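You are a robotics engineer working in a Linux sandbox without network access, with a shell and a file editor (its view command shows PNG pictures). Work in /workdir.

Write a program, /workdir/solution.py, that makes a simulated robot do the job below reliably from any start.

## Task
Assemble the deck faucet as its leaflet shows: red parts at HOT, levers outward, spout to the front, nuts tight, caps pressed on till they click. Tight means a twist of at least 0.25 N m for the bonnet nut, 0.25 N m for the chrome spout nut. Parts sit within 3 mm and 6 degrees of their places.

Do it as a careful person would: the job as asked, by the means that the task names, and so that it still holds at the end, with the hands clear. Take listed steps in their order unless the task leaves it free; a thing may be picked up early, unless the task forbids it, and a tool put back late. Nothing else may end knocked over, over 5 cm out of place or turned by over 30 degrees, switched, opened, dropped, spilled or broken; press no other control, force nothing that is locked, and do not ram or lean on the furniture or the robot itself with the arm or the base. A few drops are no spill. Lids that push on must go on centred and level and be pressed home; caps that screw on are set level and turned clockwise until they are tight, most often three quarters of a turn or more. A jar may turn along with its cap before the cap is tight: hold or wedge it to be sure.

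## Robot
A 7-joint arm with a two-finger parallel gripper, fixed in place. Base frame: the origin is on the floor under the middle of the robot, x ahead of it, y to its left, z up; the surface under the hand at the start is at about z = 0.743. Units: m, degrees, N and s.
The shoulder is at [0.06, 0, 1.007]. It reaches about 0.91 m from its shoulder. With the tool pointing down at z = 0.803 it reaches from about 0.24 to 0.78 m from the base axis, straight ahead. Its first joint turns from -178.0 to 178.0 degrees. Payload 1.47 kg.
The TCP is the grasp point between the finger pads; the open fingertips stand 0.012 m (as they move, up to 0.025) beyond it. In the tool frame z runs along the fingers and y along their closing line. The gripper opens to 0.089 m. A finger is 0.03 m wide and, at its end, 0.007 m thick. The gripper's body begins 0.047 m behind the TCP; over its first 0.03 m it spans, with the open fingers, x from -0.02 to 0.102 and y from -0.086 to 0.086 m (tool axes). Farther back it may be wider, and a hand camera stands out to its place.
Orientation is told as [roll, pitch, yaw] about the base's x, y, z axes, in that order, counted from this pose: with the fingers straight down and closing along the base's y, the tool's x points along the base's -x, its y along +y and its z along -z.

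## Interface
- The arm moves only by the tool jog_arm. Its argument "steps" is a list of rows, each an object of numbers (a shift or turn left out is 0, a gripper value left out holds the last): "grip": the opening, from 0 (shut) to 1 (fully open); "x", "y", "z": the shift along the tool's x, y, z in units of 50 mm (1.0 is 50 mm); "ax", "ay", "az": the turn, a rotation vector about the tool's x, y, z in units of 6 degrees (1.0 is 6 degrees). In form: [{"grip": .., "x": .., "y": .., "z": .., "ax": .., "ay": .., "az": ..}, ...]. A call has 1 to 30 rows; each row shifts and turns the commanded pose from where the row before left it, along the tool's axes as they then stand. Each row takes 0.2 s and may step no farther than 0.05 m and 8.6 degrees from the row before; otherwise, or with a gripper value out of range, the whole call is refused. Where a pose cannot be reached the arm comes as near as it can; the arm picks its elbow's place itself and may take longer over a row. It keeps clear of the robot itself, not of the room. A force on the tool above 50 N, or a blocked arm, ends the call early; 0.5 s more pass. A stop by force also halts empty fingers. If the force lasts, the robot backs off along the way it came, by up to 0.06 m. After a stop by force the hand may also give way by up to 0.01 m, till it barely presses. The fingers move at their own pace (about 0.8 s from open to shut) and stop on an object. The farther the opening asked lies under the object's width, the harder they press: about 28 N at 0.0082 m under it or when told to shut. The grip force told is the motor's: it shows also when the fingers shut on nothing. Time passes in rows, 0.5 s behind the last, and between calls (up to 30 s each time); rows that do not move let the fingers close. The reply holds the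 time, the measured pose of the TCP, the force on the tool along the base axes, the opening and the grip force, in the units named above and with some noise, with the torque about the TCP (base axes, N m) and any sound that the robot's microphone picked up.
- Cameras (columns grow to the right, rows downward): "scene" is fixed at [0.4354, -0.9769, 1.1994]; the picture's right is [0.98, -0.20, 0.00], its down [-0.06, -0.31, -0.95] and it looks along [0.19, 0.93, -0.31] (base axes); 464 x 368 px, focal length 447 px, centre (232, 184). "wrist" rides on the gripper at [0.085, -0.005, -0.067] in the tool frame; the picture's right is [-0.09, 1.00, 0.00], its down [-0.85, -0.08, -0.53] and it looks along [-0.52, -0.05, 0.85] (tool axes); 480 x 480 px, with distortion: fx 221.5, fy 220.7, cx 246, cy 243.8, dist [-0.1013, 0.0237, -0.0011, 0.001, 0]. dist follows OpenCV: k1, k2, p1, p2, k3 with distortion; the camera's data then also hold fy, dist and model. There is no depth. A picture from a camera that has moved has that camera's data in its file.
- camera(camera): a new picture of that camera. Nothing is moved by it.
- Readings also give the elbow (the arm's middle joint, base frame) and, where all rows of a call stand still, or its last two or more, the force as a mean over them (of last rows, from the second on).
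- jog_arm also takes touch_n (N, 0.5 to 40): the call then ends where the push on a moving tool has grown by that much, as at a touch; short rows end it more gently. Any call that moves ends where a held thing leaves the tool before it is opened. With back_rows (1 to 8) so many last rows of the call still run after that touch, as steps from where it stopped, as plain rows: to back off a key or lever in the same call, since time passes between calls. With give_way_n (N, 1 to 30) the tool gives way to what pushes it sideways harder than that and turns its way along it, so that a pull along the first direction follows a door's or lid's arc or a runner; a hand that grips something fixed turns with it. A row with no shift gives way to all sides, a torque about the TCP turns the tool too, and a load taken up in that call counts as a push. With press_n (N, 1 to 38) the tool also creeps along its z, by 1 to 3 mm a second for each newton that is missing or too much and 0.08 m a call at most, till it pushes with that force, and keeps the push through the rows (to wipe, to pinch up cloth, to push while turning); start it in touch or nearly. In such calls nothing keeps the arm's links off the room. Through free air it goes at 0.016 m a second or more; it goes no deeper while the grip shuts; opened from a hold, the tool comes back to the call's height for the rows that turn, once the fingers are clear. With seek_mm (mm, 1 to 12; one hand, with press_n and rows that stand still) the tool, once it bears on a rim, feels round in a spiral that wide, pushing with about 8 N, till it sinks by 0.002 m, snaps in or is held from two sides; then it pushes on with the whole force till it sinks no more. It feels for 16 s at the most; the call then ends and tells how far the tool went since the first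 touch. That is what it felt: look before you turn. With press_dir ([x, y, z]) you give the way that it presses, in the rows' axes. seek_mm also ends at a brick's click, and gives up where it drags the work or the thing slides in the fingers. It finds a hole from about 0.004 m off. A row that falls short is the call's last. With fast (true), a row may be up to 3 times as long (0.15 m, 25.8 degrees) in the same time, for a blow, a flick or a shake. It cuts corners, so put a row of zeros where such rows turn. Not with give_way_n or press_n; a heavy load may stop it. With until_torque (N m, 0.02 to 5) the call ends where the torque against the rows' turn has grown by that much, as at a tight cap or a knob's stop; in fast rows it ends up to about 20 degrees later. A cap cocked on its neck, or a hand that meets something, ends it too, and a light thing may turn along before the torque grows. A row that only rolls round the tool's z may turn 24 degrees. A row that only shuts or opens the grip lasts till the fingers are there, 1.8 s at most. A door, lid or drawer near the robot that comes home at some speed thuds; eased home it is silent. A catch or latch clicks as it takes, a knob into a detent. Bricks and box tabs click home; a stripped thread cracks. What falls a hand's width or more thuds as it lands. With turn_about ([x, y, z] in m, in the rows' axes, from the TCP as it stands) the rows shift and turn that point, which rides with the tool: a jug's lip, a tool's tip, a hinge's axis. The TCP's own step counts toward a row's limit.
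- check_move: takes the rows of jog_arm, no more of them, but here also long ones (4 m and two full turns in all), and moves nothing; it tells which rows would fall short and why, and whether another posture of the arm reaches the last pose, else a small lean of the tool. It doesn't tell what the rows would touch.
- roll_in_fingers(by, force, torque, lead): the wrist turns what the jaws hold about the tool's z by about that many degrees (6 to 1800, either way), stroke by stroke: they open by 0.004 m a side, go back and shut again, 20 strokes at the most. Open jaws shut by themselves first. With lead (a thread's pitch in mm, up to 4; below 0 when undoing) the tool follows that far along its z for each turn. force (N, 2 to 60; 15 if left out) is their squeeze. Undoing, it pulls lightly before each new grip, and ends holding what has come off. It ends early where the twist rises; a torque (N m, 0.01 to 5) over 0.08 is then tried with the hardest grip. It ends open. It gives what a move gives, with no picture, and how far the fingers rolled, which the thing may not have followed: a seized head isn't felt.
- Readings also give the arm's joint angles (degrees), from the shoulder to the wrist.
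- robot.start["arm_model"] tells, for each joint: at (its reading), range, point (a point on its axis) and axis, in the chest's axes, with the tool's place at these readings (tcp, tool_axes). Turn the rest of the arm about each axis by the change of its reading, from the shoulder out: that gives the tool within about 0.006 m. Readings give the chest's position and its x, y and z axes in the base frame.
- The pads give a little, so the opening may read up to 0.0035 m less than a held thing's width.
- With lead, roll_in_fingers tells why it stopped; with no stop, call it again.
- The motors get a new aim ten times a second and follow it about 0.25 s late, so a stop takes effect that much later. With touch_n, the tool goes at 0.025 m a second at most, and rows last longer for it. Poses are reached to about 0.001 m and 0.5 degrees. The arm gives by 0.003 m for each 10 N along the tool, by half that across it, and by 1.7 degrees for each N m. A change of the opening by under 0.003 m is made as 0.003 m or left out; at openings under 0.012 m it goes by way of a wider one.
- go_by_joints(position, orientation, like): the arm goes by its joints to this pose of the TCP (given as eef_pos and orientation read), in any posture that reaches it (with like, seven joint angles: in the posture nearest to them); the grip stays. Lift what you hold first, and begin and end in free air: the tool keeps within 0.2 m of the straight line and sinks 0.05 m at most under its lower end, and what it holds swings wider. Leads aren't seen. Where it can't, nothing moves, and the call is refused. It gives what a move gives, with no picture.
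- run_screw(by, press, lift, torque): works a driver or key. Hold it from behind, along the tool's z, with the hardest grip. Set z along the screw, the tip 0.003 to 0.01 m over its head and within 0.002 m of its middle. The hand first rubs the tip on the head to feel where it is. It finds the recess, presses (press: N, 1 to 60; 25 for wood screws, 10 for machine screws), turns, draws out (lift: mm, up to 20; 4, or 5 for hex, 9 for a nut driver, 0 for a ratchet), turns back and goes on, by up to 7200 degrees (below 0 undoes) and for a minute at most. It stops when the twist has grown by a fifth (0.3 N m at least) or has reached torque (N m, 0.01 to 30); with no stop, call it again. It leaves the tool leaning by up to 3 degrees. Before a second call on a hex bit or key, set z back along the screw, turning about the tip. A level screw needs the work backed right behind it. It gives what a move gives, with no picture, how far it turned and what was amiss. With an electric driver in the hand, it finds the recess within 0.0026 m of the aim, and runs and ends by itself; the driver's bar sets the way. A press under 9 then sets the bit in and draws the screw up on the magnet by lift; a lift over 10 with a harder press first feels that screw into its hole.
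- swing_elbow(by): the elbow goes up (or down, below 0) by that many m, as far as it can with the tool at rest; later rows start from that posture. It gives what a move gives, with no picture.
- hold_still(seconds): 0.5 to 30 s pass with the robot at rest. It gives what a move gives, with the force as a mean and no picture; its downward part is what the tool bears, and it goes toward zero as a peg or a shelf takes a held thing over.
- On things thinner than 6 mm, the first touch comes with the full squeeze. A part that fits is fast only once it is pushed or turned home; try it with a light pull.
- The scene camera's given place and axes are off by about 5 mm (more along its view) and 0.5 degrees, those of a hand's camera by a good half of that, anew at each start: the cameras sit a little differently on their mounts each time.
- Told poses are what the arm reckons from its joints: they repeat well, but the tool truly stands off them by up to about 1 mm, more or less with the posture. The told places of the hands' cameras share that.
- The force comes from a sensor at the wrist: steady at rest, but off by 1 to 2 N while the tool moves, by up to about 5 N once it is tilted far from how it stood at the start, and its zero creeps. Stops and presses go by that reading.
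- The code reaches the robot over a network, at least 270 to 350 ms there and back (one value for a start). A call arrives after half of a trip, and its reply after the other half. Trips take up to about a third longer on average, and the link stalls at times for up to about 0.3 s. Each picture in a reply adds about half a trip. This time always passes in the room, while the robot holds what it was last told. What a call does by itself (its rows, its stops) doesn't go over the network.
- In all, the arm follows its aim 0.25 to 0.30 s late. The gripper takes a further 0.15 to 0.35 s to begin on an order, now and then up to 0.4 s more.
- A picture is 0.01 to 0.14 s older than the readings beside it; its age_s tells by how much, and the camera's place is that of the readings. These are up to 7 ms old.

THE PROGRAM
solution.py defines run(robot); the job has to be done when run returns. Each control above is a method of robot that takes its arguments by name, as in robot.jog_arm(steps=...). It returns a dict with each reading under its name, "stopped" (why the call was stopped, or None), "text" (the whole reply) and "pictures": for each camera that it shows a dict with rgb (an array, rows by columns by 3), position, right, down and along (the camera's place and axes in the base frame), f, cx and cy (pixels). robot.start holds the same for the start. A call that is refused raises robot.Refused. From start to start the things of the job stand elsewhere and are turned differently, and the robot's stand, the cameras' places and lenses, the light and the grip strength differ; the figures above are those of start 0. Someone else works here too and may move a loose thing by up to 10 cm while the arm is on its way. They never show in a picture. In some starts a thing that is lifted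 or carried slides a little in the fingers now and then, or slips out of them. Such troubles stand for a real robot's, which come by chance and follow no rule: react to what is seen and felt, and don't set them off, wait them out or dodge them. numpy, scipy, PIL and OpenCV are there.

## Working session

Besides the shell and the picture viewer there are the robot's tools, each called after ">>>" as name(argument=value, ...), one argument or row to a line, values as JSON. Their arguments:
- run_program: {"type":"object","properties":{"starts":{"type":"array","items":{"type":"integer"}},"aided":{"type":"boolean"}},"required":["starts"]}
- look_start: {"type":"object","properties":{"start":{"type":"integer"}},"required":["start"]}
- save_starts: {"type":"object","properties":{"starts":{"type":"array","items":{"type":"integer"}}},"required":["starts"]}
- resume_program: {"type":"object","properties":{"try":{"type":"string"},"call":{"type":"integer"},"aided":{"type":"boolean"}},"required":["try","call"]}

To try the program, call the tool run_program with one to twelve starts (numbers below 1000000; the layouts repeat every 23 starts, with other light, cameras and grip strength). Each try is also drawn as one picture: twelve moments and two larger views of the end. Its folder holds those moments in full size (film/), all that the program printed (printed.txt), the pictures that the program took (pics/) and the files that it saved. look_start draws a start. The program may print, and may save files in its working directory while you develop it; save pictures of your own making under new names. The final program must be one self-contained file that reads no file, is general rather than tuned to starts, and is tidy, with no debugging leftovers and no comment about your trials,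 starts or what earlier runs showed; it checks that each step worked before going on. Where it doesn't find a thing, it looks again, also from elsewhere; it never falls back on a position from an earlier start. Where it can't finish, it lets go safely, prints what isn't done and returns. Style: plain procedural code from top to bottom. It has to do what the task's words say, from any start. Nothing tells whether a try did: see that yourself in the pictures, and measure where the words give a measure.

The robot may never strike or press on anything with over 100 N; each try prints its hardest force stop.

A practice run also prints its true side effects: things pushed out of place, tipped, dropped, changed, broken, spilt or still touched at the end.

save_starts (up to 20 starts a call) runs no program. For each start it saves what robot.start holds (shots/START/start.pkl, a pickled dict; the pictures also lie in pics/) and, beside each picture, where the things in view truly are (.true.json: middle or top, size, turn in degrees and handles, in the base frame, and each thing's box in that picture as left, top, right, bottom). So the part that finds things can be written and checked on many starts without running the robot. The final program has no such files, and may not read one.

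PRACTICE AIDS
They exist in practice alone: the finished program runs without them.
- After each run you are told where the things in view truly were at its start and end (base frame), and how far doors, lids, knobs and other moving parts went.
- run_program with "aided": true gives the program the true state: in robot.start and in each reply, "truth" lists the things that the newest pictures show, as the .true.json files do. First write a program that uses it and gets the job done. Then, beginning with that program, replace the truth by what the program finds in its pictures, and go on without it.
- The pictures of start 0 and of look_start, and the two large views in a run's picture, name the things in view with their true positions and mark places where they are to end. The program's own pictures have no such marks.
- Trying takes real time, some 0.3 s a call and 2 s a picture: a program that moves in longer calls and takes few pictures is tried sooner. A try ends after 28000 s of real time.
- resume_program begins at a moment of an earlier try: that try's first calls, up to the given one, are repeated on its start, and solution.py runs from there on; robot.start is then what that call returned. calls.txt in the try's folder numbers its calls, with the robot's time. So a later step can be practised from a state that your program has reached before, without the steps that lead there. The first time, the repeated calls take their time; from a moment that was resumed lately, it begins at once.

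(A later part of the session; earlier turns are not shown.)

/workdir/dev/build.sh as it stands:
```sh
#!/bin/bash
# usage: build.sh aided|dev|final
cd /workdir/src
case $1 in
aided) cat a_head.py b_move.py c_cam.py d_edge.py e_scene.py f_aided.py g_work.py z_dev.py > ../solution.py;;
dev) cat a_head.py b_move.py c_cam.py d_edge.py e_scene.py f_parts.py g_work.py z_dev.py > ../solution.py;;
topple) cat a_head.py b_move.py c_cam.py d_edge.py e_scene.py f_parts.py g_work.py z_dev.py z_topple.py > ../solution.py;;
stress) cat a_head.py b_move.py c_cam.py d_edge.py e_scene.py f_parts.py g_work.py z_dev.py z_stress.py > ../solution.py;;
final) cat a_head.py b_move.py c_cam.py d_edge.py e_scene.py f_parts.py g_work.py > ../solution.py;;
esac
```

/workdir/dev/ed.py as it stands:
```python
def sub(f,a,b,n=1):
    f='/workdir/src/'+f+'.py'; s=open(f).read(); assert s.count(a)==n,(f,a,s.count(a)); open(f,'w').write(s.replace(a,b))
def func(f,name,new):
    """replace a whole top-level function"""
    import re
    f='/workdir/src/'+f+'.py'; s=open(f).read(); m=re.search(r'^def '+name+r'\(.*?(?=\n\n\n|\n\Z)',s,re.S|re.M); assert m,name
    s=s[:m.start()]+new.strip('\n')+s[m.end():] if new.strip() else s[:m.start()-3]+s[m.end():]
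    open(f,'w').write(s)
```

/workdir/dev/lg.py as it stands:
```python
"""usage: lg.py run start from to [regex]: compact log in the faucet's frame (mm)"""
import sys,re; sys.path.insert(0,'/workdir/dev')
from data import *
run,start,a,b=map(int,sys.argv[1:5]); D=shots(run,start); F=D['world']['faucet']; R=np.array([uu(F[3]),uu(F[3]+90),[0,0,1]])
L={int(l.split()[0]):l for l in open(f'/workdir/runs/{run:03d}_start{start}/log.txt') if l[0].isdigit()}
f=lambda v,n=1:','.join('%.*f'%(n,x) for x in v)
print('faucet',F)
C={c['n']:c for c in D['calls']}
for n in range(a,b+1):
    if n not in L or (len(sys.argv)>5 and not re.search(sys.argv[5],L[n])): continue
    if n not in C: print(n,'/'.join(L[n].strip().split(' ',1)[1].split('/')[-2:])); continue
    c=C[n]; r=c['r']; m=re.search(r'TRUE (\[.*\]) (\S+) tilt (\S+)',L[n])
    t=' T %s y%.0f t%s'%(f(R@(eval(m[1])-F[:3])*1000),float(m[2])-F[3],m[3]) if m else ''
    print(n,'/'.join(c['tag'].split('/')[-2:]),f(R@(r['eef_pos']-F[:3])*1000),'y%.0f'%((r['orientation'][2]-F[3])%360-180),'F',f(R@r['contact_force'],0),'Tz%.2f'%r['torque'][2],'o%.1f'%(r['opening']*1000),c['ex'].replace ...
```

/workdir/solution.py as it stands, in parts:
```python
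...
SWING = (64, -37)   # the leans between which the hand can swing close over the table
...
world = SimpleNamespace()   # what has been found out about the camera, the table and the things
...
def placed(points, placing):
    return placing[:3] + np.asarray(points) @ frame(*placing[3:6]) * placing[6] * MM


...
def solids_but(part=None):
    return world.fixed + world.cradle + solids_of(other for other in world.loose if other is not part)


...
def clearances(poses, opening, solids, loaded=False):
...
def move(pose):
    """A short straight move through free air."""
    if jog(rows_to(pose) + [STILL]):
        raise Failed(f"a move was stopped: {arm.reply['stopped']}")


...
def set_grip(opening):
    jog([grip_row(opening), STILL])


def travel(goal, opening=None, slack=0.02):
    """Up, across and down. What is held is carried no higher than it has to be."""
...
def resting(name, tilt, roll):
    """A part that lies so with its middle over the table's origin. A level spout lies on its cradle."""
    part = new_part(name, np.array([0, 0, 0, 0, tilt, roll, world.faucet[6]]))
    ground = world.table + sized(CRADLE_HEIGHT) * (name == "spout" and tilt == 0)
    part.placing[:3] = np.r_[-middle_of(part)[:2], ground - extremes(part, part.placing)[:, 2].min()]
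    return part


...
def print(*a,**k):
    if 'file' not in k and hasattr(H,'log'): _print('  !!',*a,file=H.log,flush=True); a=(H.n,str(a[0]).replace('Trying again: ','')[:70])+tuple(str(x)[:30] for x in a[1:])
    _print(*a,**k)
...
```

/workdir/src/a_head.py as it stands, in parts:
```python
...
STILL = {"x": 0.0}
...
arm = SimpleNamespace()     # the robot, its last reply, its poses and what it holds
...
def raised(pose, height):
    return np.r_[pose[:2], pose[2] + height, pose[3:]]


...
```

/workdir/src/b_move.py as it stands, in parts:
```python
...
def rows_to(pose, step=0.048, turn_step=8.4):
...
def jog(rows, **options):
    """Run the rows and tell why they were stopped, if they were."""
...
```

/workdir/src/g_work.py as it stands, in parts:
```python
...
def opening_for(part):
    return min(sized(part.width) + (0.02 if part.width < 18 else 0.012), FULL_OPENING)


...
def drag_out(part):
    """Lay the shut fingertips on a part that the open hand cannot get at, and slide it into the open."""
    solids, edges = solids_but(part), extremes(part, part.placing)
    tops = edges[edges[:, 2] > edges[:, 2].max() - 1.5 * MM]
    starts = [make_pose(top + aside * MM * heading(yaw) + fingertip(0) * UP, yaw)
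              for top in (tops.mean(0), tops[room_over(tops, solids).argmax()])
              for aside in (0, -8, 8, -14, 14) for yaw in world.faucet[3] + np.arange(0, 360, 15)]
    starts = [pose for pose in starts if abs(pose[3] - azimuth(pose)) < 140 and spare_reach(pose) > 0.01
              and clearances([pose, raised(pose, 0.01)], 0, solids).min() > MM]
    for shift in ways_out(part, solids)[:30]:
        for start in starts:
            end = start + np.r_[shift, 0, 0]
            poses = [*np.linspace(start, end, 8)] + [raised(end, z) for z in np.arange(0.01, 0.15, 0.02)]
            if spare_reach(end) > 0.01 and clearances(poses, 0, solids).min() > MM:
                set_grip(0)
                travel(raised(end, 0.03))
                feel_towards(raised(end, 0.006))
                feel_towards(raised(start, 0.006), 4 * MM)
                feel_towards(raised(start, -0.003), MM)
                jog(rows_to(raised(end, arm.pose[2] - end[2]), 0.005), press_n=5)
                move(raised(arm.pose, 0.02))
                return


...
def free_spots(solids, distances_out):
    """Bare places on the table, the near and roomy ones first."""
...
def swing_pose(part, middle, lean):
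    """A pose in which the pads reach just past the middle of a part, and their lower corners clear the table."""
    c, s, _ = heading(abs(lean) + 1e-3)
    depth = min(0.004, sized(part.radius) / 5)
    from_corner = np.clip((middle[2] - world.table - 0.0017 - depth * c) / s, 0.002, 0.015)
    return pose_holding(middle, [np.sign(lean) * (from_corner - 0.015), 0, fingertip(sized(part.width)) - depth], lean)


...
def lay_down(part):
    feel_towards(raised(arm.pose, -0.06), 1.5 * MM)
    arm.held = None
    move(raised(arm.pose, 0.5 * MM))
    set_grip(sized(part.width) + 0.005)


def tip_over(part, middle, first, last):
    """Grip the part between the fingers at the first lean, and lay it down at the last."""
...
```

>>> resume_program(
  try="039_start77",
  call=451,
  aided=true,
)

```text
start 77: the program ran to its end; ended at 1292 s after 114 calls; force stops 0; side effects: none; picture: runs/053_start77/film.png
truly, at the start (base frame, m): rubber valve seat middle [0.533, 0.05, 0.745], turned -101.0 degrees; red valve cartridge middle [0.726, 0.127, 0.764], turned -76.0 degrees; chrome valve cover middle [0.758, -0.049, 0.753], turned -73.0 degrees; faucet lever middle [0.659, 0.186, 0.745], turned 8.0 degrees; white bearing ring middle [0.523, -0.027, 0.741], turned -86.0 degrees; rubber valve seat middle [0.651, 0.042, 0.745], turned -99.0 degrees; blue valve cartridge middle [0.664, -0.402, 0.764], turned -131.0 degrees; chrome valve cover middle [0.649, -0.526, 0.753], turned -89.0 degrees; faucet lever middle [0.537, -0.529, 0.745], turned -27.0 degrees; white bearing ring middle [0.54, -0.319, 0.741], turned -95.0 degrees; swing spout middle [0.526, -0.182, 0.772], turned -11.0 degrees; bonnet nut middle [0.609, -0.385, 0.744], turned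 -125.0 degrees; red index button middle [0.597, 0.011, 0.743], turned -63.0 degrees; bonnet nut middle [0.468, -0.423, 0.744], turned -127.0 degrees; blue index button middle [0.583, -0.48, 0.743], turned -127.0 degrees; chrome spout nut middle [0.869, 0.013, 0.743], turned -150.0 degrees
truly, at the end (base frame, m): red valve cartridge middle [0.662, -0.108, 0.843], turned -100.0 degrees; chrome valve cover middle [0.758, -0.049, 0.753], turned -73.0 degrees; faucet lever middle [0.659, 0.186, 0.745], turned 8.0 degrees; white bearing ring middle [0.523, -0.027, 0.741], turned -86.0 degrees; blue valve cartridge middle [0.625, -0.305, 0.843], turned -100.0 degrees; chrome valve cover middle [0.412, -0.511, 0.753], turned -103.0 degrees; faucet lever middle [0.537, -0.529, 0.745], turned -27.0 degrees; white bearing ring middle [0.54, -0.319, 0.741], turned -95.0 degrees; swing spout middle [0.526, -0.182, 0.772], turned -11.0 degrees; bonnet nut middle [0.395, -0.286, 0.744], turned -55.0 degrees; red index button middle [0.597, 0.011, 0.743], turned -63.0 degrees; bonnet nut middle [0.468, -0.423, 0.744], turned -127.0 degrees; blue index button middle [0.583, -0.48, 0.743], turned -127.0 degrees; chrome spout nut middle [0.719, 0.052, 0.743], turned -147.0 degrees; black dome cap middle [0.547, -0.415, 0.745], turned -101.0 degrees
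53 the hand cannot get at the bonnet nut.
106 HELD
110 Stopped: end of test. Not done: bonnet nut at HOT, bonnet nut
```

```bash
cd /workdir && for a in "51 52" "52 45" "53 77"; do python3 dev/lg.py $a 1 300 'take/drag|drag_out/move|close|take/feel' | cut -c1-130 | head -14; done
```

```text
faucet [ 0.6663  0.0724  0.7932 12.5458  0.      0.      1.0123]
58 drag_out/set_grip -189.0,85.3,57.0 y2 F -0,-0,0 Tz0.01 o0.0  T -35.8,84.4,-56.2 y-87 t0
59 drag_out/travel -76.4,45.7,2.8 y0 F -0,-0,0 Tz0.00 o0.0  T -35.8,84.4,-56.2 y-87 t0
60 drag_out/feel_towards -76.0,45.6,-20.5 y0 F -0,0,0 Tz0.00 o0.0  T -35.8,84.4,-56.2 y-87 t0
61 drag_out/feel_towards -62.5,83.2,-20.9 y0 F -1,-0,0 Tz-0.01 o0.0  T -35.8,84.4,-56.2 y-87 t0
62 drag_out/feel_towards -62.5,83.0,-28.0 y0 F -1,0,1 Tz0.00 o0.0 row 11: touch T -35.8,84.4,-56.2 y-87 t0
63 take/drag_out -74.5,47.3,-28.3 y0 F 0,2,5 Tz0.00 o0.0  T -45.6,49.7,-56.2 y-86 t0
64 drag_out/move -75.8,46.3,-11.1 y0 F -1,0,0 Tz-0.02 o0.0  T -46.5,49.9,-56.2 y-86 t0
89 drag_out/set_grip -199.8,54.7,56.3 y-1 F -1,0,0 Tz0.00 o0.0  T -46.5,49.9,-56.2 y-86 t0
90 drag_out/travel -119.1,181.1,3.1 y135 F -1,0,0 Tz-0.01 o0.0  T -46.5,49.9,-56.2 y-86 t0
91 drag_out/feel_towards -119.3,180.8,-20.9 y135 F -0,-0,-0 Tz-0.01 o0.0  T -46.5,49.9,-56.2 y-86 t0
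92 drag_out/feel_towards -78.9,67.9,-20.6 y135 F -1,0,-0 Tz-0.02 o0.0  T -46.5,49.9,-56.2 y-86 t0
93 drag_out/feel_towards -75.3,56.9,-21.1 y135 F -1,0,0 Tz0.00 o0.0  T -46.5,49.9,-56.2 y-86 t0
94 drag_out/feel_towards -74.5,58.7,-28.1 y135 F -1,0,1 Tz-0.01 o0.0 row 10: touch T -46.5,49.9,-56.2 y-86 t0
faucet [ 0.6503 -0.1463  0.7973 -5.61    0.      0.      0.9922]
86 drag_out/set_grip -181.6,-51.0,40.3 y-17 F 1,-1,-2 Tz0.03 o0.0  T -33.9,-57.3,-50.3 y-17 t105
87 drag_out/travel -234.8,-213.7,19.8 y0 F 0,0,-1 Tz-0.01 o0.0  T -33.9,-57.3,-50.3 y-17 t105
88 drag_out/feel_towards -234.5,-214.1,-3.4 y0 F 0,-0,-1 Tz-0.01 o0.0  T -33.9,-57.3,-50.3 y-17 t105
89 drag_out/feel_towards -144.8,-139.9,-3.7 y0 F 0,0,-1 Tz0.00 o0.0  T -33.9,-57.3,-50.3 y-17 t105
90 drag_out/feel_towards -66.5,-74.4,-4.2 y0 F -0,-1,-2 Tz-0.01 o0.0  T -33.9,-57.3,-50.3 y-17 t105
91 drag_out/feel_towards -65.7,-71.8,-12.9 y0 F -0,-0,-1 Tz-0.01 o0.0  T -33.0,-56.2,-48.3 y-36 t93
92 take/drag_out -85.3,-90.5,-25.7 y1 F 2,-1,-2 Tz-0.01 o0.0 row 15: the force on the tool passed its limit at 53 N (the readings 
93 drag_out/move -86.3,-89.2,-5.0 y1 F 0,-1,-1 Tz0.00 o0.0  T -11.9,-66.2,-50.3 y-47 t104
faucet [  0.6433  -0.2062   0.7973 -10.5268   0.       0.       0.9934]
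47 drag_out/set_grip -147.2,-46.2,53.0 y-17 F -0,-0,-0 Tz-0.01 o0.0  T -78.5,-66.3,-40.3 y-158 t90
48 drag_out/travel -71.9,-26.2,33.0 y60 F -0,0,-1 Tz-0.01 o0.0  T -78.5,-66.3,-40.3 y-158 t90
49 drag_out/feel_towards -71.2,-26.5,10.1 y60 F -0,-0,-1 Tz-0.01 o0.0  T -78.5,-66.3,-40.3 y-158 t90
50 drag_out/feel_towards -78.4,-65.8,9.8 y60 F -0,0,-0 Tz-0.01 o0.0  T -78.5,-66.3,-40.3 y-158 t90
51 drag_out/feel_towards -78.1,-65.6,3.1 y60 F -0,0,0 Tz-0.01 o0.0 row 11: touch T -79.5,-66.5,-41.3 y-158 t90
52 take/drag_out -71.8,-26.4,0.4 y60 F -0,-0,-1 Tz-0.02 o0.0  T -77.1,-46.7,-53.3 y186 t180
53 drag_out/move -72.4,-26.6,20.3 y60 F -0,0,-0 Tz-0.01 o0.0  T -77.1,-46.7,-53.3 y186 t180
78 take/feel_towards -76.3,-46.4,-33.6 y0 F -1,0,-1 Tz-0.02 o51.5  T -77.1,-46.7,-53.3 y186 t180
79 close_on/set_grip -76.1,-46.4,-33.2 y0 F -1,0,-0 Tz-0.02 o39.4  T -77.1,-46.7,-53.3 y186 t180
104 take/feel_towards -221.0,-128.0,-32.4 y-30 F -0,0,-1 Tz-0.01 o51.5  T -220.6,-128.3,-53.3 y-44 t0
105 close_on/set_grip -220.9,-128.0,-32.2 y-30 F -0,0,-1 Tz-0.01 o37.8  T -220.6,-128.3,-53.3 y-44 t0
```

```bash
cd /workdir && python3 dev/lg.py 51 52 94 130 'take|drag|close' | cut -c1-200 | head; cat > tmp/e.py <<'E'
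exec(open('dev/ed.py').read())
sub('g_work','''                jog(rows_to(raised(end, arm.pose[2] - end[2]), 0.005), press_n=5)
''','''                jog([STILL] * 5, press_n=5)
                jog(rows_to(raised(end, arm.pose[2] - end[2]), 0.005), touch_n=12)
''')
E
python3 tmp/e.py; grep -n '^95 ' runs/051_start52/log.txt | cut -c1-600
```

```text
faucet [ 0.6663  0.0724  0.7932 12.5458  0.      0.      1.0123]
94 drag_out/feel_towards -74.5,58.7,-28.1 y135 F -1,0,1 Tz-0.01 o0.0 row 10: touch T -46.5,49.9,-56.2 y-86 t0
95 take/drag_out -89.5,101.7,-30.8 y135 F 2,2,2 Tz0.00 o9.5 row 11: the force on the tool passed its limit at 50 N (the readings are from after the st T -57.0,80.9,-56.2 y-86 t0
96 drag_out/move -90.6,98.6,-12.0 y135 F -1,-0,-0 Tz-0.01 o0.0  T -57.0,80.9,-56.2 y-86 t0
124 take/travel -67.4,81.6,-13.5 y-5 F -0,0,-0 Tz-0.01 o48.8  T -57.0,80.9,-56.2 y-86 t0
125 take/confirm picture 46
126 take/move -67.1,81.4,-21.3 y-5 F -1,0,-0 Tz-0.01 o48.8  T -57.0,80.9,-56.2 y-86 t0
127 take/feel_towards -67.3,81.2,-32.1 y-5 F -1,0,-0 Tz-0.01 o48.8  T -57.0,80.9,-56.2 y-86 t0
128 close_on/set_grip -67.5,81.3,-32.1 y-5 F -1,0,0 Tz-0.01 o35.6  T -57.3,80.0,-56.2 y-86 t0
129 take/move -81.9,81.2,-14.0 y-5 F -0,1,-0 Tz-0.01 o35.6  T -70.6,79.9,-38.2 y-86 t0
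115:95 464.1 bring_within_reach/fetch/take/drag_out ring [0.5568, 0.1522, 0.7624] [0.0, -0.3, -32.2] F [1.6, 2.0, 1.5] Tz 0.0 o 0.0095 stopped in row 11: the force on the tool passed its limit at 50 N (the readings are from after the stop) TRUE [0.593, 0.139, 0.737] -73.0 tilt 0
```

```bash
cd /workdir && sed -i 's/np.linspace(start, end, 8)\] + \[raised(end, z)/np.linspace(start, end, 20)] + [raised(end, z)/' src/g_work.py && cat > src/z_flip.py <<'E'


FL={'seat':90,'red button':180,'blue button':90,'ring':180,'spout nut':180,'cap':180}
_fetch=fetch
def fetch(name,seat):
    if name in FL:
        roll=FL.pop(name); part=_fetch(name,seat); solids=solids_but()
        hs=[placed(((0,0,part.height/2)),resting(name,0,r).placing)[2] for r in ((0,90) if roll==180 else (0,))]
        for spot in free_spots(solids,(0.45,0.48,0.51,0.54)):
            poses=[raised(swing_pose(part,np.r_[spot[:2],hs[0]],lean),z) for lean in np.linspace(*SWING,8) for z in (0,0.04)]
            if clearances(poses,opening_for(part),solids).min()>0.008: break
        travel(raised(swing_pose(part,np.r_[spot[:2],hs[0]],0),0.015)); lay_down(part)
        for h in hs: tip_over(part,np.r_[spot[:2],h],64,-26)
        set_grip(opening_for(part)+0.01); move(raised(arm.pose,0.06)); world.upset.add(name); print('flipped '+name)
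    return _fetch(name,seat)
E
dev/build.sh dev && cat src/z_flip.py >> solution.py
```

```text
(no output)
```

>>> run_program(
  starts=[78,79],
  aided=true,
)

```text
start 78: the program ran to its end; ended at 2024 s after 863 calls; force stops 0; side effects: none; picture: runs/054_start78/film.png
truly, at the start (base frame, m): rubber valve seat middle [0.577, -0.027, 0.757], turned -153.0 degrees; red valve cartridge middle [0.626, 0.132, 0.776], turned -71.0 degrees; chrome valve cover middle [0.671, -0.029, 0.765], turned -109.0 degrees; faucet lever middle [0.829, 0.119, 0.757], turned -35.0 degrees; white bearing ring middle [0.437, -0.129, 0.753], turned -80.0 degrees; rubber valve seat middle [0.57, -0.371, 0.757], turned -125.0 degrees; blue valve cartridge middle [0.544, -0.439, 0.776], turned -139.0 degrees; chrome valve cover middle [0.679, -0.539, 0.765], turned -135.0 degrees; faucet lever middle [0.456, -0.562, 0.757], turned -9.0 degrees; white bearing ring middle [0.381, -0.314, 0.753], turned -133.0 degrees; swing spout middle [0.489, -0.204, 0.782], turned -19.0 degrees; bonnet nut middle [0.449, 0.018, 0.757], turned -112.0 degrees; red index button middle [0.429, -0.435, 0.756], turned -94.0 degrees; bonnet nut middle [0.503, -0.515, 0.757], turned -112.0 degrees; blue index button middle [0.679, 0.035, 0.756], turned -72.0 degrees; chrome spout nut middle [0.776, 0.066, 0.755], turned -109.0 degrees
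truly, at the end (base frame, m): chrome valve cover middle [0.637, -0.109, 0.841], turned -119.0 degrees; faucet lever middle [0.643, -0.084, 0.866], turned 77.0 degrees; white bearing ring middle [0.615, -0.206, 0.837], turned -118.0 degrees; chrome valve cover middle [0.594, -0.303, 0.841], turned -105.0 degrees; faucet lever middle [0.588, -0.328, 0.866], turned -102.0 degrees; white bearing ring middle [0.616, -0.206, 0.878], turned -105.0 degrees; swing spout middle [0.553, -0.19, 0.864], turned -105.0 degrees; red index button middle [0.637, -0.109, 0.88], turned -26.0 degrees; blue index button middle [0.594, -0.303, 0.88], turned -90.0 degrees; chrome spout nut middle [0.615, -0.206, 0.888], turned -103.0 degrees; black dome cap middle [0.615, -0.206, 0.902], turned -57.0 degrees; faucet leaflet middle [0.855, -0.272, 0.89], turned -103.0 degrees
167 flipped seat
433 flipped red button
517 flipped blue button
604 flipped ring
693 flipped spout nut
792 flipped cap

start 79: the program ran to its end; ended at 2415 s after 1015 calls; force stops 0; side effects: none; picture: runs/054_start79/film.png
truly, at the start (base frame, m): rubber valve seat middle [0.661, 0.217, 0.747], turned -112.0 degrees; red valve cartridge middle [0.614, -0.265, 0.767], turned -92.0 degrees; chrome valve cover middle [0.631, 0.108, 0.755], turned -106.0 degrees; faucet lever middle [0.552, 0.289, 0.747], turned 27.0 degrees; white bearing ring middle [0.482, 0.069, 0.743], turned -91.0 degrees; rubber valve seat middle [0.562, -0.298, 0.747], turned -80.0 degrees; blue valve cartridge middle [0.684, 0.262, 0.767], turned -115.0 degrees; chrome valve cover middle [0.741, -0.347, 0.755], turned -87.0 degrees; faucet lever middle [0.779, -0.433, 0.747], turned 9.0 degrees; white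 bearing ring middle [0.526, -0.267, 0.743], turned -66.0 degrees; swing spout middle [0.532, -0.07, 0.776], turned 2.0 degrees; bonnet nut middle [0.601, 0.196, 0.746], turned -59.0 degrees; red index button middle [0.582, -0.41, 0.745], turned -108.0 degrees; bonnet nut middle [0.651, -0.405, 0.746], turned -101.0 degrees; blue index button middle [0.533, 0.234, 0.745], turned -128.0 degrees; chrome spout nut middle [0.779, 0.254, 0.745], turned -87.0 degrees
truly, at the end (base frame, m): chrome valve cover middle [0.649, 0.04, 0.833], turned -117.0 degrees; faucet lever middle [0.647, 0.068, 0.86], turned 92.0 degrees; white bearing ring middle [0.653, -0.067, 0.873], turned -74.0 degrees; chrome valve cover middle [0.657, -0.175, 0.833], turned -56.0 degrees; faucet lever middle [0.658, -0.202, 0.86], turned -88.0 degrees; white bearing ring middle [0.653, -0.067, 0.829], turned -39.0 degrees; swing spout middle [0.583, -0.07, 0.858], turned -88.0 degrees; red index button middle [0.648, 0.041, 0.876], turned -72.0 degrees; blue index button middle [0.656, -0.175, 0.876], turned -161.0 degrees; chrome spout nut middle [0.652, -0.067, 0.884], turned -164.0 degrees; black dome cap middle [0.652, -0.067, 0.9], turned -42.0 degrees; faucet leaflet middle [0.887, -0.061, 0.882], turned -91.0 degrees
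93 the cover slipped out of the fingers.
134 the cap slipped out of the fingers.
233 flipped seat
448 the lever slipped out of the fingers.
559 flipped red button
646 flipped blue button
732 flipped ring
820 flipped spout nut
945 flipped cap
```

```bash
cd /workdir && python3 dev/end.py 54; for a in 78 79; do python3 dev/lg.py 54 $a 1 3000 'fetch/move|stand_up/move' | cut -c1-130 | head -24; done
```

```text
54 78 17 sea-1 sea-1 car-1 car-1 nut-1 nut-1 cov+0 cov+0 lev-0 lev-0 but-0 but-0 rin+0 rin+1 spo+1y-2 nut+1 cap+0
54 79 17 sea-1 sea-1 car-1 car-1 nut-1 nut-1 cov-0 cov-0 lev-1 lev-1 but-0 but-0 rin-0 rin-0 spo+0 nut+0 cap+0
faucet [  0.6154  -0.206    0.8099 -12.7203   0.       0.       0.984 ]
167 fetch/move -187.9,321.8,29.8 y32 F -0,0,-1 Tz0.03 o41.8  T -203.3,312.9,-50.9 y-58 t90
207 stand_up/move -190.0,320.7,29.9 y31 F 0,0,-1 Tz-0.01 o41.8  T -205.2,312.4,-52.9 y-2 t180
433 fetch/move -147.4,-262.2,30.0 y-38 F -0,1,0 Tz0.02 o43.9  T -159.2,-250.2,-53.9 y166 t180
477 stand_up/move -148.4,-260.0,30.1 y-38 F -0,0,0 Tz0.01 o43.9  T -160.2,-250.5,-53.9 y-53 t0
517 fetch/move -56.2,264.6,29.7 y19 F 1,1,-1 Tz0.01 o43.9  T -77.1,258.3,-49.9 y-70 t90
555 stand_up/move -97.0,251.2,27.1 y20 F 1,1,-2 Tz-0.09 o43.9  T -75.1,262.9,-53.9 y-57 t0
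604 fetch/move -141.2,185.7,29.5 y13 F 1,1,0 Tz0.04 o57.2  T -153.0,185.8,-56.9 y-91 t180
693 fetch/move -68.3,260.6,28.7 y19 F 1,1,0 Tz0.05 o57.6  T -78.9,256.9,-54.9 y-56 t180
792 fetch/move -226.3,-302.9,29.9 y-47 F -0,1,1 Tz0.04 o47.9  T -236.1,-291.2,-52.9 y173 t180
839 stand_up/move -227.1,-302.4,30.0 y-47 F -0,2,1 Tz0.05 o47.9  T -238.5,-293.8,-52.9 y-89 t0
faucet [ 0.6521 -0.0677  0.8     2.1567  0.      0.      1.0665]
233 fetch/move -187.2,385.0,28.4 y37 F -0,0,0 Tz-0.02 o43.5  T -201.1,374.5,-51.0 y-53 t90
274 stand_up/move -189.6,383.9,28.9 y36 F -0,0,0 Tz-0.01 o43.2  T -203.2,373.6,-53.0 y-1 t180
488 stand_up/move -161.5,404.4,19.4 y36 F 0,0,0 Tz0.00 o88.7  T -151.7,411.7,-53.0 y121 t0
559 fetch/move -194.4,-300.1,28.7 y-45 F 0,-0,0 Tz-0.03 o45.5  T -206.2,-289.8,-55.0 y-153 t180
606 stand_up/move -193.4,-300.4,28.4 y-45 F -0,-0,0 Tz-0.02 o45.5  T -206.1,-287.8,-55.0 y-119 t0
646 fetch/move -77.6,229.9,29.0 y15 F -0,-0,0 Tz-0.05 o46.1  T -96.7,225.5,-50.0 y-73 t90
684 stand_up/move -115.8,219.7,26.5 y15 F 0,-0,0 Tz0.03 o45.5  T -94.8,221.4,-55.0 y-148 t0
732 fetch/move -87.7,226.3,27.3 y15 F 0,-0,0 Tz-0.05 o60.0  T -98.6,226.6,-57.0 y-59 t180
820 fetch/move -159.6,257.9,27.1 y21 F -0,0,0 Tz-0.02 o60.3 
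919 stand_up/move -200.2,-160.1,28.6 y-33 F 0,0,1 Tz0.00 o50.8  T -212.0,-152.4,-53.0 y-77 t0
945 fetch/move -198.8,-160.2,28.1 y-33 F -0,0,0 Tz-0.03 o51.3  T -211.0,-152.5,-53.0 y-169 t180
989 stand_up/move -197.7,-160.7,29.1 y-33 F -0,0,1 Tz-0.04 o51.3  T -209.0,-153.6,-53.0 y-78 t0
```

```bash
cd /workdir && cp -r src tmp/src_v7 && dev/build.sh dev && du -sh runs && df -h . | tail -1
```

```text
13G	runs
/dev/vda        252G   15G   67G  18% /
```

>>> run_program(
  starts=[80,81,82,83,84,85,86,87,88,89,90,91],
  aided=true,
)

```text
start 80: the program ran to its end; ended at 1327 s after 520 calls; force stops 0; side effects: none; picture: runs/055_start80/film.png
truly, at the start (base frame, m): rubber valve seat middle [0.457, 0.034, 0.745], turned -96.0 degrees; red valve cartridge middle [0.654, -0.341, 0.764], turned -75.0 degrees; chrome valve cover middle [0.749, 0.131, 0.753], turned -83.0 degrees; faucet lever middle [0.685, 0.271, 0.745], turned -1.0 degrees; white bearing ring middle [0.519, -0.012, 0.741], turned -102.0 degrees; rubber valve seat middle [0.588, -0.366, 0.745], turned -89.0 degrees; blue valve cartridge middle [0.637, 0.221, 0.764], turned -180.0 degrees; chrome valve cover middle [0.771, -0.421, 0.753], turned -121.0 degrees; faucet lever middle [0.597, -0.504, 0.745], turned -14.0 degrees; white bearing ring middle [0.562, 0.058, 0.741], turned -103.0 degrees; swing spout middle [0.559, -0.118, 0.773], turned -3.0 degrees; bonnet nut middle [0.68, 0.109, 0.745], turned -102.0 degrees; red index button middle [0.487, -0.335, 0.744], turned -121.0 degrees; bonnet nut middle [0.659, -0.412, 0.745], turned -90.0 degrees; blue index button middle [0.481, -0.216, 0.744], turned -105.0 degrees; chrome spout nut middle [0.779, 0.202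, 0.743], turned -83.0 degrees
truly, at the end (base frame, m): chrome valve cover middle [0.684, -0.025, 0.829], turned -99.0 degrees; faucet lever middle [0.684, 0.002, 0.855], turned 87.0 degrees; white bearing ring middle [0.678, -0.126, 0.825], turned -93.0 degrees; chrome valve cover middle [0.675, -0.227, 0.829], turned -92.0 degrees; faucet lever middle [0.672, -0.254, 0.855], turned -93.0 degrees; white bearing ring middle [0.679, -0.126, 0.867], turned -115.0 degrees; swing spout middle [0.613, -0.122, 0.853], turned -94.0 degrees; red index button middle [0.683, -0.024, 0.87], turned -84.0 degrees; blue index button middle [0.674, -0.227, 0.87], turned -75.0 degrees; chrome spout nut middle [0.678, -0.126, 0.877], turned 22.0 degrees; black dome cap middle [0.678, -0.126, 0.892], turned -49.0 degrees; faucet leaflet middle [0.91, -0.129, 0.87], turned -93.0 degrees

start 81: the program ran to its end; ended at 1465 s after 578 calls; force stops 0; side effects: none; picture: runs/055_start81/film.png
truly, at the start (base frame, m): rubber valve seat middle [0.551, -0.112, 0.758], turned -127.0 degrees; red valve cartridge middle [0.441, -0.556, 0.778], turned -112.0 degrees; chrome valve cover middle [0.645, -0.173, 0.767], turned -151.0 degrees; faucet lever middle [0.796, -0.136, 0.758], turned -54.0 degrees; white bearing ring middle [0.554, -0.212, 0.754], turned -159.0 degrees; rubber valve seat middle [0.397, -0.529, 0.758], turned -88.0 degrees; blue valve cartridge middle [0.719, -0.118, 0.778], turned -168.0 degrees; chrome valve cover middle [0.412, -0.748, 0.767], turned -103.0 degrees; faucet lever middle [0.246, -0.681, 0.758], turned -4.0 degrees; white bearing ring middle [0.327, -0.302, 0.754], turned -168.0 degrees; swing spout middle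 [0.431, -0.34, 0.787], turned -31.0 degrees; bonnet nut middle [0.671, -0.3, 0.758], turned -117.0 degrees; red index button middle [0.307, -0.588, 0.756], turned -110.0 degrees; bonnet nut middle [0.368, -0.654, 0.758], turned -96.0 degrees; blue index button middle [0.51, -0.178, 0.756], turned -136.0 degrees; chrome spout nut middle [0.808, -0.3, 0.756], turned -114.0 degrees
truly, at the end (base frame, m): chrome valve cover middle [0.589, -0.314, 0.844], turned -166.0 degrees; faucet lever middle [0.603, -0.289, 0.871], turned 59.0 degrees; white bearing ring middle [0.533, -0.405, 0.84], turned 97.0 degrees; chrome valve cover middle [0.478, -0.496, 0.844], turned -70.0 degrees; faucet lever middle [0.463, -0.519, 0.871], turned -122.0 degrees; white bearing ring middle [0.533, -0.405, 0.884], turned -150.0 degrees; swing spout middle [0.474, -0.368, 0.869], turned -122.0 degrees; red index button middle [0.589, -0.313, 0.887], turned -75.0 degrees; blue index button middle [0.477, -0.496, 0.887], turned -143.0 degrees; chrome spout nut middle [0.533, -0.404, 0.895], turned 159.0 degrees; black dome cap middle [0.533, -0.404, 0.91], turned -76.0 degrees
83 the cap slipped out of the fingers.

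start 82: the program ran to its end; ended at 1504 s after 592 calls; force stops 0; side effects: none; picture: runs/055_start82/film.png
truly, at the start (base frame, m): rubber valve seat middle [0.543, -0.271, 0.746], turned -73.0 degrees; red valve cartridge middle [0.583, -0.357, 0.766], turned -83.0 degrees; chrome valve cover middle [0.719, -0.001, 0.755], turned -82.0 degrees; faucet lever middle [0.597, 0.248, 0.746], turned -4.0 degrees; white bearing ring middle [0.423, -0.1, 0.742], turned -107.0 degrees; rubber valve seat middle [0.638, 0.036, 0.746], turned -87.0 degrees; blue valve cartridge middle [0.507, 0.127, 0.766], turned -88.0 degrees; chrome valve cover middle [0.735, -0.46, 0.755], turned -112.0 degrees; faucet lever middle [0.54, -0.501, 0.746], turned 10.0 degrees; white bearing ring middle [0.466, -0.326, 0.742], turned -88.0 degrees; swing spout middle [0.504, -0.136, 0.775], turned -3.0 degrees; bonnet nut middle [0.368, -0.274, 0.746], turned -94.0 degrees; red index button middle [0.412, -0.351, 0.745], turned -66.0 degrees; bonnet nut middle [0.602, -0.444, 0.746], turned -93.0 degrees; blue index button middle [0.641, 0.164, 0.745], turned -69.0 degrees; chrome spout nut middle [0.801, 0.114, 0.744], turned -97.0 degrees
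truly, at the end (base frame, m): chrome valve cover middle [0.629, -0.039, 0.831], turned -122.0 degrees; faucet lever middle [0.629, -0.013, 0.858], turned 87.0 degrees; white bearing ring middle [0.623, -0.144, 0.827], turned -91.0 degrees; chrome valve cover middle [0.619, -0.248, 0.831], turned -81.0 degrees; faucet lever middle [0.617, -0.275, 0.858], turned -93.0 degrees; white bearing ring middle [0.624, -0.144, 0.871], turned -51.0 degrees; swing spout middle [0.556, -0.138, 0.856], turned -95.0 degrees; red index button middle [0.628, -0.039, 0.873], turned -25.0 degrees; blue index button middle [0.618, -0.249, 0.873], turned -88.0 degrees; chrome spout nut middle [0.623, -0.144, 0.881], turned 32.0 degrees; black dome cap middle [0.623, -0.144, 0.896], turned -102.0 degrees; faucet leaflet middle [0.855, -0.194, 0.877], turned -92.0 degrees
171 the red cartridge slipped out of the fingers.
471 the ring is no longer where it was.
474 the ring is not where it was.

start 83: the simulator could not run this start; take another

start 84: the simulator could not run this start; take another

start 85: the program ran to its end; ended at 1367 s after 550 calls; force stops 0; side effects: none; picture: runs/055_start85/film.png
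truly, at the start (base frame, m): rubber valve seat middle [0.54, 0.096, 0.746], turned -99.0 degrees; red valve cartridge middle [0.548, 0.217, 0.765], turned -81.0 degrees; chrome valve cover middle [0.677, 0.092, 0.754], turned -120.0 degrees; faucet lever middle [0.741, 0.217, 0.746], turned -13.0 degrees; white bearing ring middle [0.45, -0.009, 0.742], turned -72.0 degrees; rubber valve seat middle [0.445, -0.188, 0.746], turned -78.0 degrees; blue valve cartridge middle [0.584, -0.324, 0.765], turned -127.0 degrees; chrome valve cover middle [0.601, -0.501, 0.754], turned -77.0 degrees; faucet lever middle [0.692, -0.516, 0.746], turned -26.0 degrees; white bearing ring middle [0.535, -0.27, 0.742], turned -111.0 degrees; swing spout middle [0.52, -0.13, 0.774], turned -7.0 degrees; bonnet nut middle [0.726, -0.024, 0.745], turned -110.0 degrees; red index button middle [0.729, -0.38, 0.744], turned -95.0 degrees; bonnet nut middle [0.456, -0.341, 0.745], turned -88.0 degrees; blue index button middle [0.695, -0.337, 0.744], turned -139.0 degrees; chrome spout nut middle [0.742, 0.121, 0.744], turned -89.0 degrees
truly, at the end (base frame, m): chrome valve cover middle [0.653, -0.046, 0.83], turned -135.0 degrees; faucet lever middle [0.656, -0.02, 0.856], turned 82.0 degrees; white bearing ring middle [0.639, -0.148, 0.868], turned -79.0 degrees; chrome valve cover middle [0.627, -0.249, 0.83], turned -59.0 degrees; faucet lever middle [0.623, -0.275, 0.856], turned -97.0 degrees; white bearing ring middle [0.639, -0.148, 0.826], turned 66.0 degrees; swing spout middle [0.573, -0.138, 0.854], turned -98.0 degrees; red index button middle [0.652, -0.046, 0.871], turned -73.0 degrees; blue index button middle [0.626, -0.249, 0.871], turned -118.0 degrees; chrome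 spout nut middle [0.639, -0.147, 0.879], turned -147.0 degrees; black dome cap middle [0.639, -0.147, 0.894], turned -81.0 degrees; faucet leaflet middle [0.864, -0.158, 0.866], turned -97.0 degrees
259 the bonnet nut slipped out of the fingers.
335 the cover slipped out of the fingers.

start 86: the program ran to its end; ended at 822 s after 261 calls; force stops 0; side effects: none; picture: runs/055_start86/film.png
truly, at the start (base frame, m): rubber valve seat middle [0.57, 0.146, 0.742], turned -100.0 degrees; red valve cartridge middle [0.671, 0.288, 0.762], turned -47.0 degrees; chrome valve cover middle [0.719, 0.174, 0.751], turned -94.0 degrees; faucet lever middle [0.598, 0.374, 0.742], turned 32.0 degrees; white bearing ring middle [0.545, -0.225, 0.738], turned -71.0 degrees; rubber valve seat middle [0.448, -0.205, 0.742], turned -31.0 degrees; blue valve cartridge middle [0.718, -0.211, 0.762], turned -140.0 degrees; chrome valve cover middle [0.854, -0.268, 0.751], turned -90.0 degrees; faucet lever middle [0.658, -0.393, 0.742], turned -5.0 degrees; white bearing ring middle [0.588, -0.167, 0.738], turned -85.0 degrees; swing spout middle [0.552, -0.033, 0.771], turned 3.0 degrees; bonnet nut middle [0.659, 0.161, 0.742], turned -78.0 degrees; red index button middle [0.688, -0.318, 0.74], turned -70.0 degrees; bonnet nut middle [0.681, -0.249, 0.742], turned -91.0 degrees; blue index button middle [0.547, 0.326, 0.74], turned -127.0 degrees; chrome spout nut middle [0.73, 0.297, 0.74], turned -82.0 degrees
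truly, at the end (base frame, m): rubber valve seat middle [0.57, 0.146, 0.742], turned -100.0 degrees; red valve cartridge middle [0.671, 0.288, 0.762], turned -47.0 degrees; chrome valve cover middle [0.719, 0.174, 0.751], turned -94.0 degrees; faucet lever middle [0.598, 0.374, 0.742], turned 32.0 degrees; white bearing ring middle [0.545, -0.225, 0.738], turned -71.0 degrees; rubber valve seat middle [0.448, -0.205, 0.742], turned -31.0 degrees; blue valve cartridge middle [0.718, -0.211, 0.762], turned -140.0 degrees; chrome valve cover middle [0.854, -0.268, 0.751], turned -90.0 degrees; faucet lever middle [0.658, -0.393, 0.742], turned -5.0 degrees; white bearing ring middle [0.588, -0.167, 0.738], turned -85.0 degrees; swing spout middle [0.552, -0.033, 0.771], turned 3.0 degrees; bonnet nut middle [0.659, 0.161, 0.742], turned -78.0 degrees; red index button middle [0.688, -0.318, 0.74], turned -70.0 degrees; bonnet nut middle [0.681, -0.249, 0.742], turned -91.0 degrees; blue index button middle [0.547, 0.326, 0.74], turned -127.0 degrees; chrome spout nut middle [0.73, 0.297, 0.74], turned -82.0 degrees
257 Stopped: the seat was not found. Not done: seat at HOT, seat at COLD, red

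start 87: the program ran to its end; ended at 1368 s after 532 calls; force stops 0; side effects: none; picture: runs/055_start87/film.png
truly, at the start (base frame, m): rubber valve seat middle [0.537, 0.368, 0.748], turned -104.0 degrees; red valve cartridge middle [0.593, 0.451, 0.766], turned -45.0 degrees; chrome valve cover middle [0.693, 0.331, 0.756], turned -90.0 degrees; faucet lever middle [0.631, 0.549, 0.748], turned -30.0 degrees; white bearing ring middle [0.595, 0.169, 0.744], turned -69.0 degrees; rubber valve seat middle [0.596, -0.121, 0.748], turned -96.0 degrees; blue valve cartridge middle [0.72, -0.042, 0.766], turned -90.0 degrees; chrome valve cover middle [0.814, -0.144, 0.756], turned -40.0 degrees; faucet lever middle [0.6, -0.318, 0.748], turned 42.0 degrees; white bearing ring middle [0.675, -0.052, 0.744], turned -50.0 degrees; swing spout middle [0.541, 0.109, 0.774], turned 8.0 degrees; bonnet nut middle [0.617, 0.363, 0.748], turned -77.0 degrees; red index button middle [0.546, -0.208, 0.747], turned -91.0 degrees; bonnet nut middle [0.676, -0.206, 0.748], turned -58.0 degrees; blue index button middle [0.603, 0.277, 0.747], turned -59.0 degrees; chrome spout nut middle [0.65, 0.468, 0.746], turned -70.0 degrees
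truly, at the end (base frame, m): chrome valve cover middle [0.648, 0.217, 0.83], turned -108.0 degrees; faucet lever middle [0.645, 0.24, 0.853], turned 98.0 degrees; white bearing ring middle [0.66, 0.123, 0.826], turned -80.0 degrees; chrome valve cover middle [0.673, 0.031, 0.83], turned -21.0 degrees; faucet lever middle [0.676, 0.006, 0.853], turned -82.0 degrees; white bearing ring middle [0.661, 0.123, 0.865], turned -42.0 degrees; swing spout middle [0.6, 0.116, 0.851], turned -84.0 degrees; red index button middle [0.648, 0.216, 0.867], turned -61.0 degrees; blue index button middle [0.673, 0.03, 0.867], turned -78.0 degrees; chrome spout nut middle [0.66, 0.123, 0.874], turned -27.0 degrees; black dome cap middle [0.66, 0.123, 0.888], turned -33.0 degrees; faucet leaflet middle [0.895, 0.117, 0.863], turned -86.0 degrees

start 88: the program ran to its end; ended at 1733 s after 645 calls; force stops 0; side effects: none; picture: runs/055_start88/film.png
truly, at the start (base frame, m): rubber valve seat middle [0.578, 0.119, 0.749], turned -106.0 degrees; red valve cartridge middle [0.724, 0.248, 0.769], turned -89.0 degrees; chrome valve cover middle [0.754, 0.139, 0.758], turned -92.0 degrees; faucet lever middle [0.66, 0.341, 0.749], turned -28.0 degrees; white bearing ring middle [0.477, 0.07, 0.745], turned -135.0 degrees; rubber valve seat middle [0.514, -0.297, 0.749], turned -101.0 degrees; blue valve cartridge middle [0.671, -0.252, 0.769], turned -127.0 degrees; chrome valve cover middle [0.834, -0.308, 0.758], turned -115.0 degrees; faucet lever middle [0.586, -0.426, 0.749], turned 27.0 degrees; white bearing ring middle [0.501, -0.23, 0.745], turned -95.0 degrees; swing spout middle [0.538, -0.063, 0.778], turned -5.0 degrees; bonnet nut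 middle [0.65, 0.123, 0.749], turned -85.0 degrees; red index button middle [0.434, -0.308, 0.747], turned -119.0 degrees; bonnet nut middle [0.623, -0.364, 0.749], turned -72.0 degrees; blue index button middle [0.462, 0.176, 0.747], turned -97.0 degrees; chrome spout nut middle [0.844, 0.186, 0.747], turned -111.0 degrees
truly, at the end (base frame, m): chrome valve cover middle [0.666, 0.039, 0.835], turned -107.0 degrees; faucet lever middle [0.665, 0.067, 0.862], turned 90.0 degrees; white bearing ring middle [0.665, -0.067, 0.875], turned -148.0 degrees; chrome valve cover middle [0.664, -0.174, 0.835], turned -90.0 degrees; faucet lever middle [0.663, -0.201, 0.862], turned -91.0 degrees; white bearing ring middle [0.665, -0.067, 0.831], turned -79.0 degrees; swing spout middle [0.595, -0.064, 0.859], turned -92.0 degrees; red index button middle [0.665, 0.04, 0.877], turned -78.0 degrees; blue index button middle [0.663, -0.173, 0.877], turned -122.0 degrees; chrome spout nut middle [0.664, -0.067, 0.885], turned 135.0 degrees; black dome cap middle [0.664, -0.067, 0.901], turned -102.0 degrees; faucet leaflet middle [0.9, -0.048, 0.864], turned -92.0 degrees
127 the cover is no longer where it was.
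130 the cover is not where it was.
355 the lever slipped out of the fingers.
391 the lever slipped out of the fingers.
449 the lever slipped out of the fingers.

start 89: the program ran to its end; ended at 1289 s after 494 calls; force stops 0; side effects: none; picture: runs/055_start89/film.png
truly, at the start (base frame, m): rubber valve seat middle [0.592, 0.088, 0.758], turned -84.0 degrees; red valve cartridge middle [0.636, -0.32, 0.777], turned -78.0 degrees; chrome valve cover middle [0.723, 0.012, 0.766], turned -75.0 degrees; faucet lever middle [0.605, 0.244, 0.758], turned -21.0 degrees; white bearing ring middle [0.511, 0.04, 0.754], turned -57.0 degrees; rubber valve seat middle [0.538, -0.355, 0.758], turned -75.0 degrees; blue valve cartridge middle [0.652, 0.198, 0.777], turned -113.0 degrees; chrome valve cover middle [0.724, -0.419, 0.766], turned -145.0 degrees; faucet lever middle [0.628, -0.516, 0.758], turned -17.0 degrees; white bearing ring middle [0.449, -0.315, 0.754], turned -97.0 degrees; swing spout middle [0.52, -0.125, 0.786], turned -6.0 degrees; bonnet nut middle [0.646, 0.092, 0.757], turned -87.0 degrees; red index button middle [0.715, 0.134, 0.756], turned -60.0 degrees; bonnet nut middle [0.617, -0.408, 0.757], turned -117.0 degrees; blue index button middle [0.495, 0.101, 0.756], turned -99.0 degrees; chrome spout nut middle [0.535, -0.462, 0.756], turned -76.0 degrees
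truly, at the end (base frame, m): chrome valve cover middle [0.65, -0.035, 0.843], turned -136.0 degrees; faucet lever middle [0.653, -0.009, 0.869], turned 84.0 degrees; white bearing ring middle [0.64, -0.139, 0.839], turned -68.0 degrees; chrome valve cover middle [0.629, -0.243, 0.843], turned -116.0 degrees; faucet lever middle [0.626, -0.27, 0.869], turned -96.0 degrees; white bearing ring middle [0.64, -0.14, 0.882], turned -65.0 degrees; swing spout middle [0.572, -0.132, 0.867], turned -97.0 degrees; red index button middle [0.65, -0.035, 0.884], turned -77.0 degrees; blue index button middle [0.629, -0.243, 0.884], turned -119.0 degrees; chrome spout nut middle [0.639, -0.139, 0.892], turned 135.0 degrees; black dome cap middle [0.639, -0.139, 0.907], turned -54.0 degrees; faucet leaflet middle [0.867, -0.125, 0.887], turned -95.0 degrees
293 the lever slipped out of the fingers.

start 90: the program ran to its end; ended at 1315 s after 518 calls; force stops 0; side effects: none; picture: runs/055_start90/film.png
truly, at the start (base frame, m): rubber valve seat middle [0.448, -0.016, 0.744], turned -83.0 degrees; red valve cartridge middle [0.691, -0.329, 0.763], turned -44.0 degrees; chrome valve cover middle [0.668, 0.033, 0.752], turned -96.0 degrees; faucet lever middle [0.818, 0.165, 0.744], turned -44.0 degrees; white bearing ring middle [0.51, -0.066, 0.74], turned -113.0 degrees; rubber valve seat middle [0.474, -0.281, 0.744], turned -88.0 degrees; blue valve cartridge middle [0.665, 0.126, 0.763], turned 179.0 degrees; chrome valve cover middle [0.554, -0.425, 0.752], turned -125.0 degrees; faucet lever middle [0.627, -0.578, 0.744], turned 11.0 degrees; white bearing ring middle [0.429, -0.272, 0.74], turned -103.0 degrees; swing spout middle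 [0.512, -0.177, 0.771], turned -18.0 degrees; bonnet nut middle [0.77, 0.055, 0.744], turned -132.0 degrees; red index button middle [0.405, -0.496, 0.743], turned -93.0 degrees; bonnet nut middle [0.541, -0.521, 0.744], turned -82.0 degrees; blue index button middle [0.604, 0.142, 0.743], turned -88.0 degrees; chrome spout nut middle [0.657, -0.027, 0.742], turned -84.0 degrees
truly, at the end (base frame, m): chrome valve cover middle [0.657, -0.111, 0.828], turned -111.0 degrees; faucet lever middle [0.662, -0.086, 0.853], turned 77.0 degrees; white bearing ring middle [0.634, -0.208, 0.824], turned -84.0 degrees; chrome valve cover middle [0.613, -0.306, 0.828], turned -95.0 degrees; faucet lever middle [0.606, -0.33, 0.853], turned -103.0 degrees; white bearing ring middle [0.635, -0.208, 0.865], turned -80.0 degrees; swing spout middle [0.572, -0.193, 0.851], turned -104.0 degrees; red index button middle [0.656, -0.111, 0.868], turned -52.0 degrees; blue index button middle [0.612, -0.305, 0.868], turned -119.0 degrees; chrome spout nut middle [0.634, -0.208, 0.875], turned 169.0 degrees; black dome cap middle [0.634, -0.208, 0.89], turned -86.0 degrees; faucet leaflet middle [0.867, -0.288, 0.876], turned -105.0 degrees

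start 91: the program ran to its end; ended at 1257 s after 509 calls; force stops 0; side effects: none; picture: runs/055_start91/film.png
truly, at the start (base frame, m): rubber valve seat middle [0.611, 0.1, 0.745], turned -77.0 degrees; red valve cartridge middle [0.635, -0.309, 0.763], turned -99.0 degrees; chrome valve cover middle [0.726, 0.067, 0.752], turned -81.0 degrees; faucet lever middle [0.599, 0.246, 0.745], turned -11.0 degrees; white bearing ring middle [0.601, -0.004, 0.741], turned -109.0 degrees; rubber valve seat middle [0.442, -0.292, 0.745], turned -64.0 degrees; blue valve cartridge middle [0.671, 0.086, 0.763], turned -106.0 degrees; chrome valve cover middle [0.709, -0.439, 0.752], turned -121.0 degrees; faucet lever middle [0.73, -0.535, 0.745], turned 35.0 degrees; white bearing ring middle [0.446, -0.2, 0.741], turned -88.0 degrees; swing spout middle [0.531, -0.133, 0.772], turned -6.0 degrees; bonnet nut middle [0.737, -0.006, 0.744], turned -111.0 degrees; red index button middle [0.553, -0.443, 0.743], turned -68.0 degrees; bonnet nut middle [0.59, -0.501, 0.744], turned -100.0 degrees; blue index button middle [0.672, 0.145, 0.743], turned -96.0 degrees; chrome spout nut middle [0.756, 0.135, 0.743], turned -57.0 degrees
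truly, at the end (base frame, m): chrome valve cover middle [0.66, -0.047, 0.828], turned -96.0 degrees; faucet lever middle [0.662, -0.021, 0.853], turned 85.0 degrees; white bearing ring middle [0.651, -0.146, 0.866], turned -118.0 degrees; chrome valve cover middle [0.641, -0.247, 0.828], turned -93.0 degrees; faucet lever middle [0.638, -0.272, 0.853], turned -96.0 degrees; white bearing ring middle [0.65, -0.146, 0.824], turned -77.0 degrees; swing spout middle [0.585, -0.139, 0.851], turned -97.0 degrees; red index button middle [0.66, -0.047, 0.868], turned -33.0 degrees; blue index button middle [0.64, -0.246, 0.868], turned -116.0 degrees; chrome spout nut middle [0.65, -0.146, 0.875], turned 150.0 degrees; black dome cap middle [0.65, -0.146, 0.89], turned -75.0 degrees; faucet leaflet middle [0.875, -0.131, 0.859], turned -91.0 degrees
```

```bash
cd /workdir && python3 dev/end.py 55
```

```text
55 80 17 sea-1 sea-1 car-0 car-0 nut-0 nut-0 cov-0 cov-0 lev-0 lev-0 but+0 but+0 rin-0 rin+0 spo+1 nut+0 cap+0
55 81 17 sea+0 sea+0 car+1 car+1 nut+0 nut+0 cov+1 cov+1 lev+1 lev+1 but+1 but+1 rin+1 rin+1 spo+1 nut+2 cap+1
55 82 17 sea-2 sea-2 car-2 car-2 nut-2 nut-2 cov-2 cov-2 lev-2 lev-2 but-2 but-2 rin-2 rin-1 spo-1y-2 nut-1 cap-1Traceback (most recent call last):
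  File "/workdir/dev/end.py", line 7, in <module>
    D=shots(run,s); F=D['world'].get('faucet')
  File "/workdir/dev/data.py", line 3, in shots
    def shots(run,start): return pickle.load(open(f'/workdir/runs/{run:03d}_start{start}/shots.pkl','rb'))
                                             ~~~~^^^^^^^^^^^^^^^^^^^^^^^^^^^^^^^^^^^^^^^^^^^^^^^^^^^^^^^^
FileNotFoundError: [Errno 2] No such file or directory: '/workdir/runs/055_start83/shots.pkl'
```

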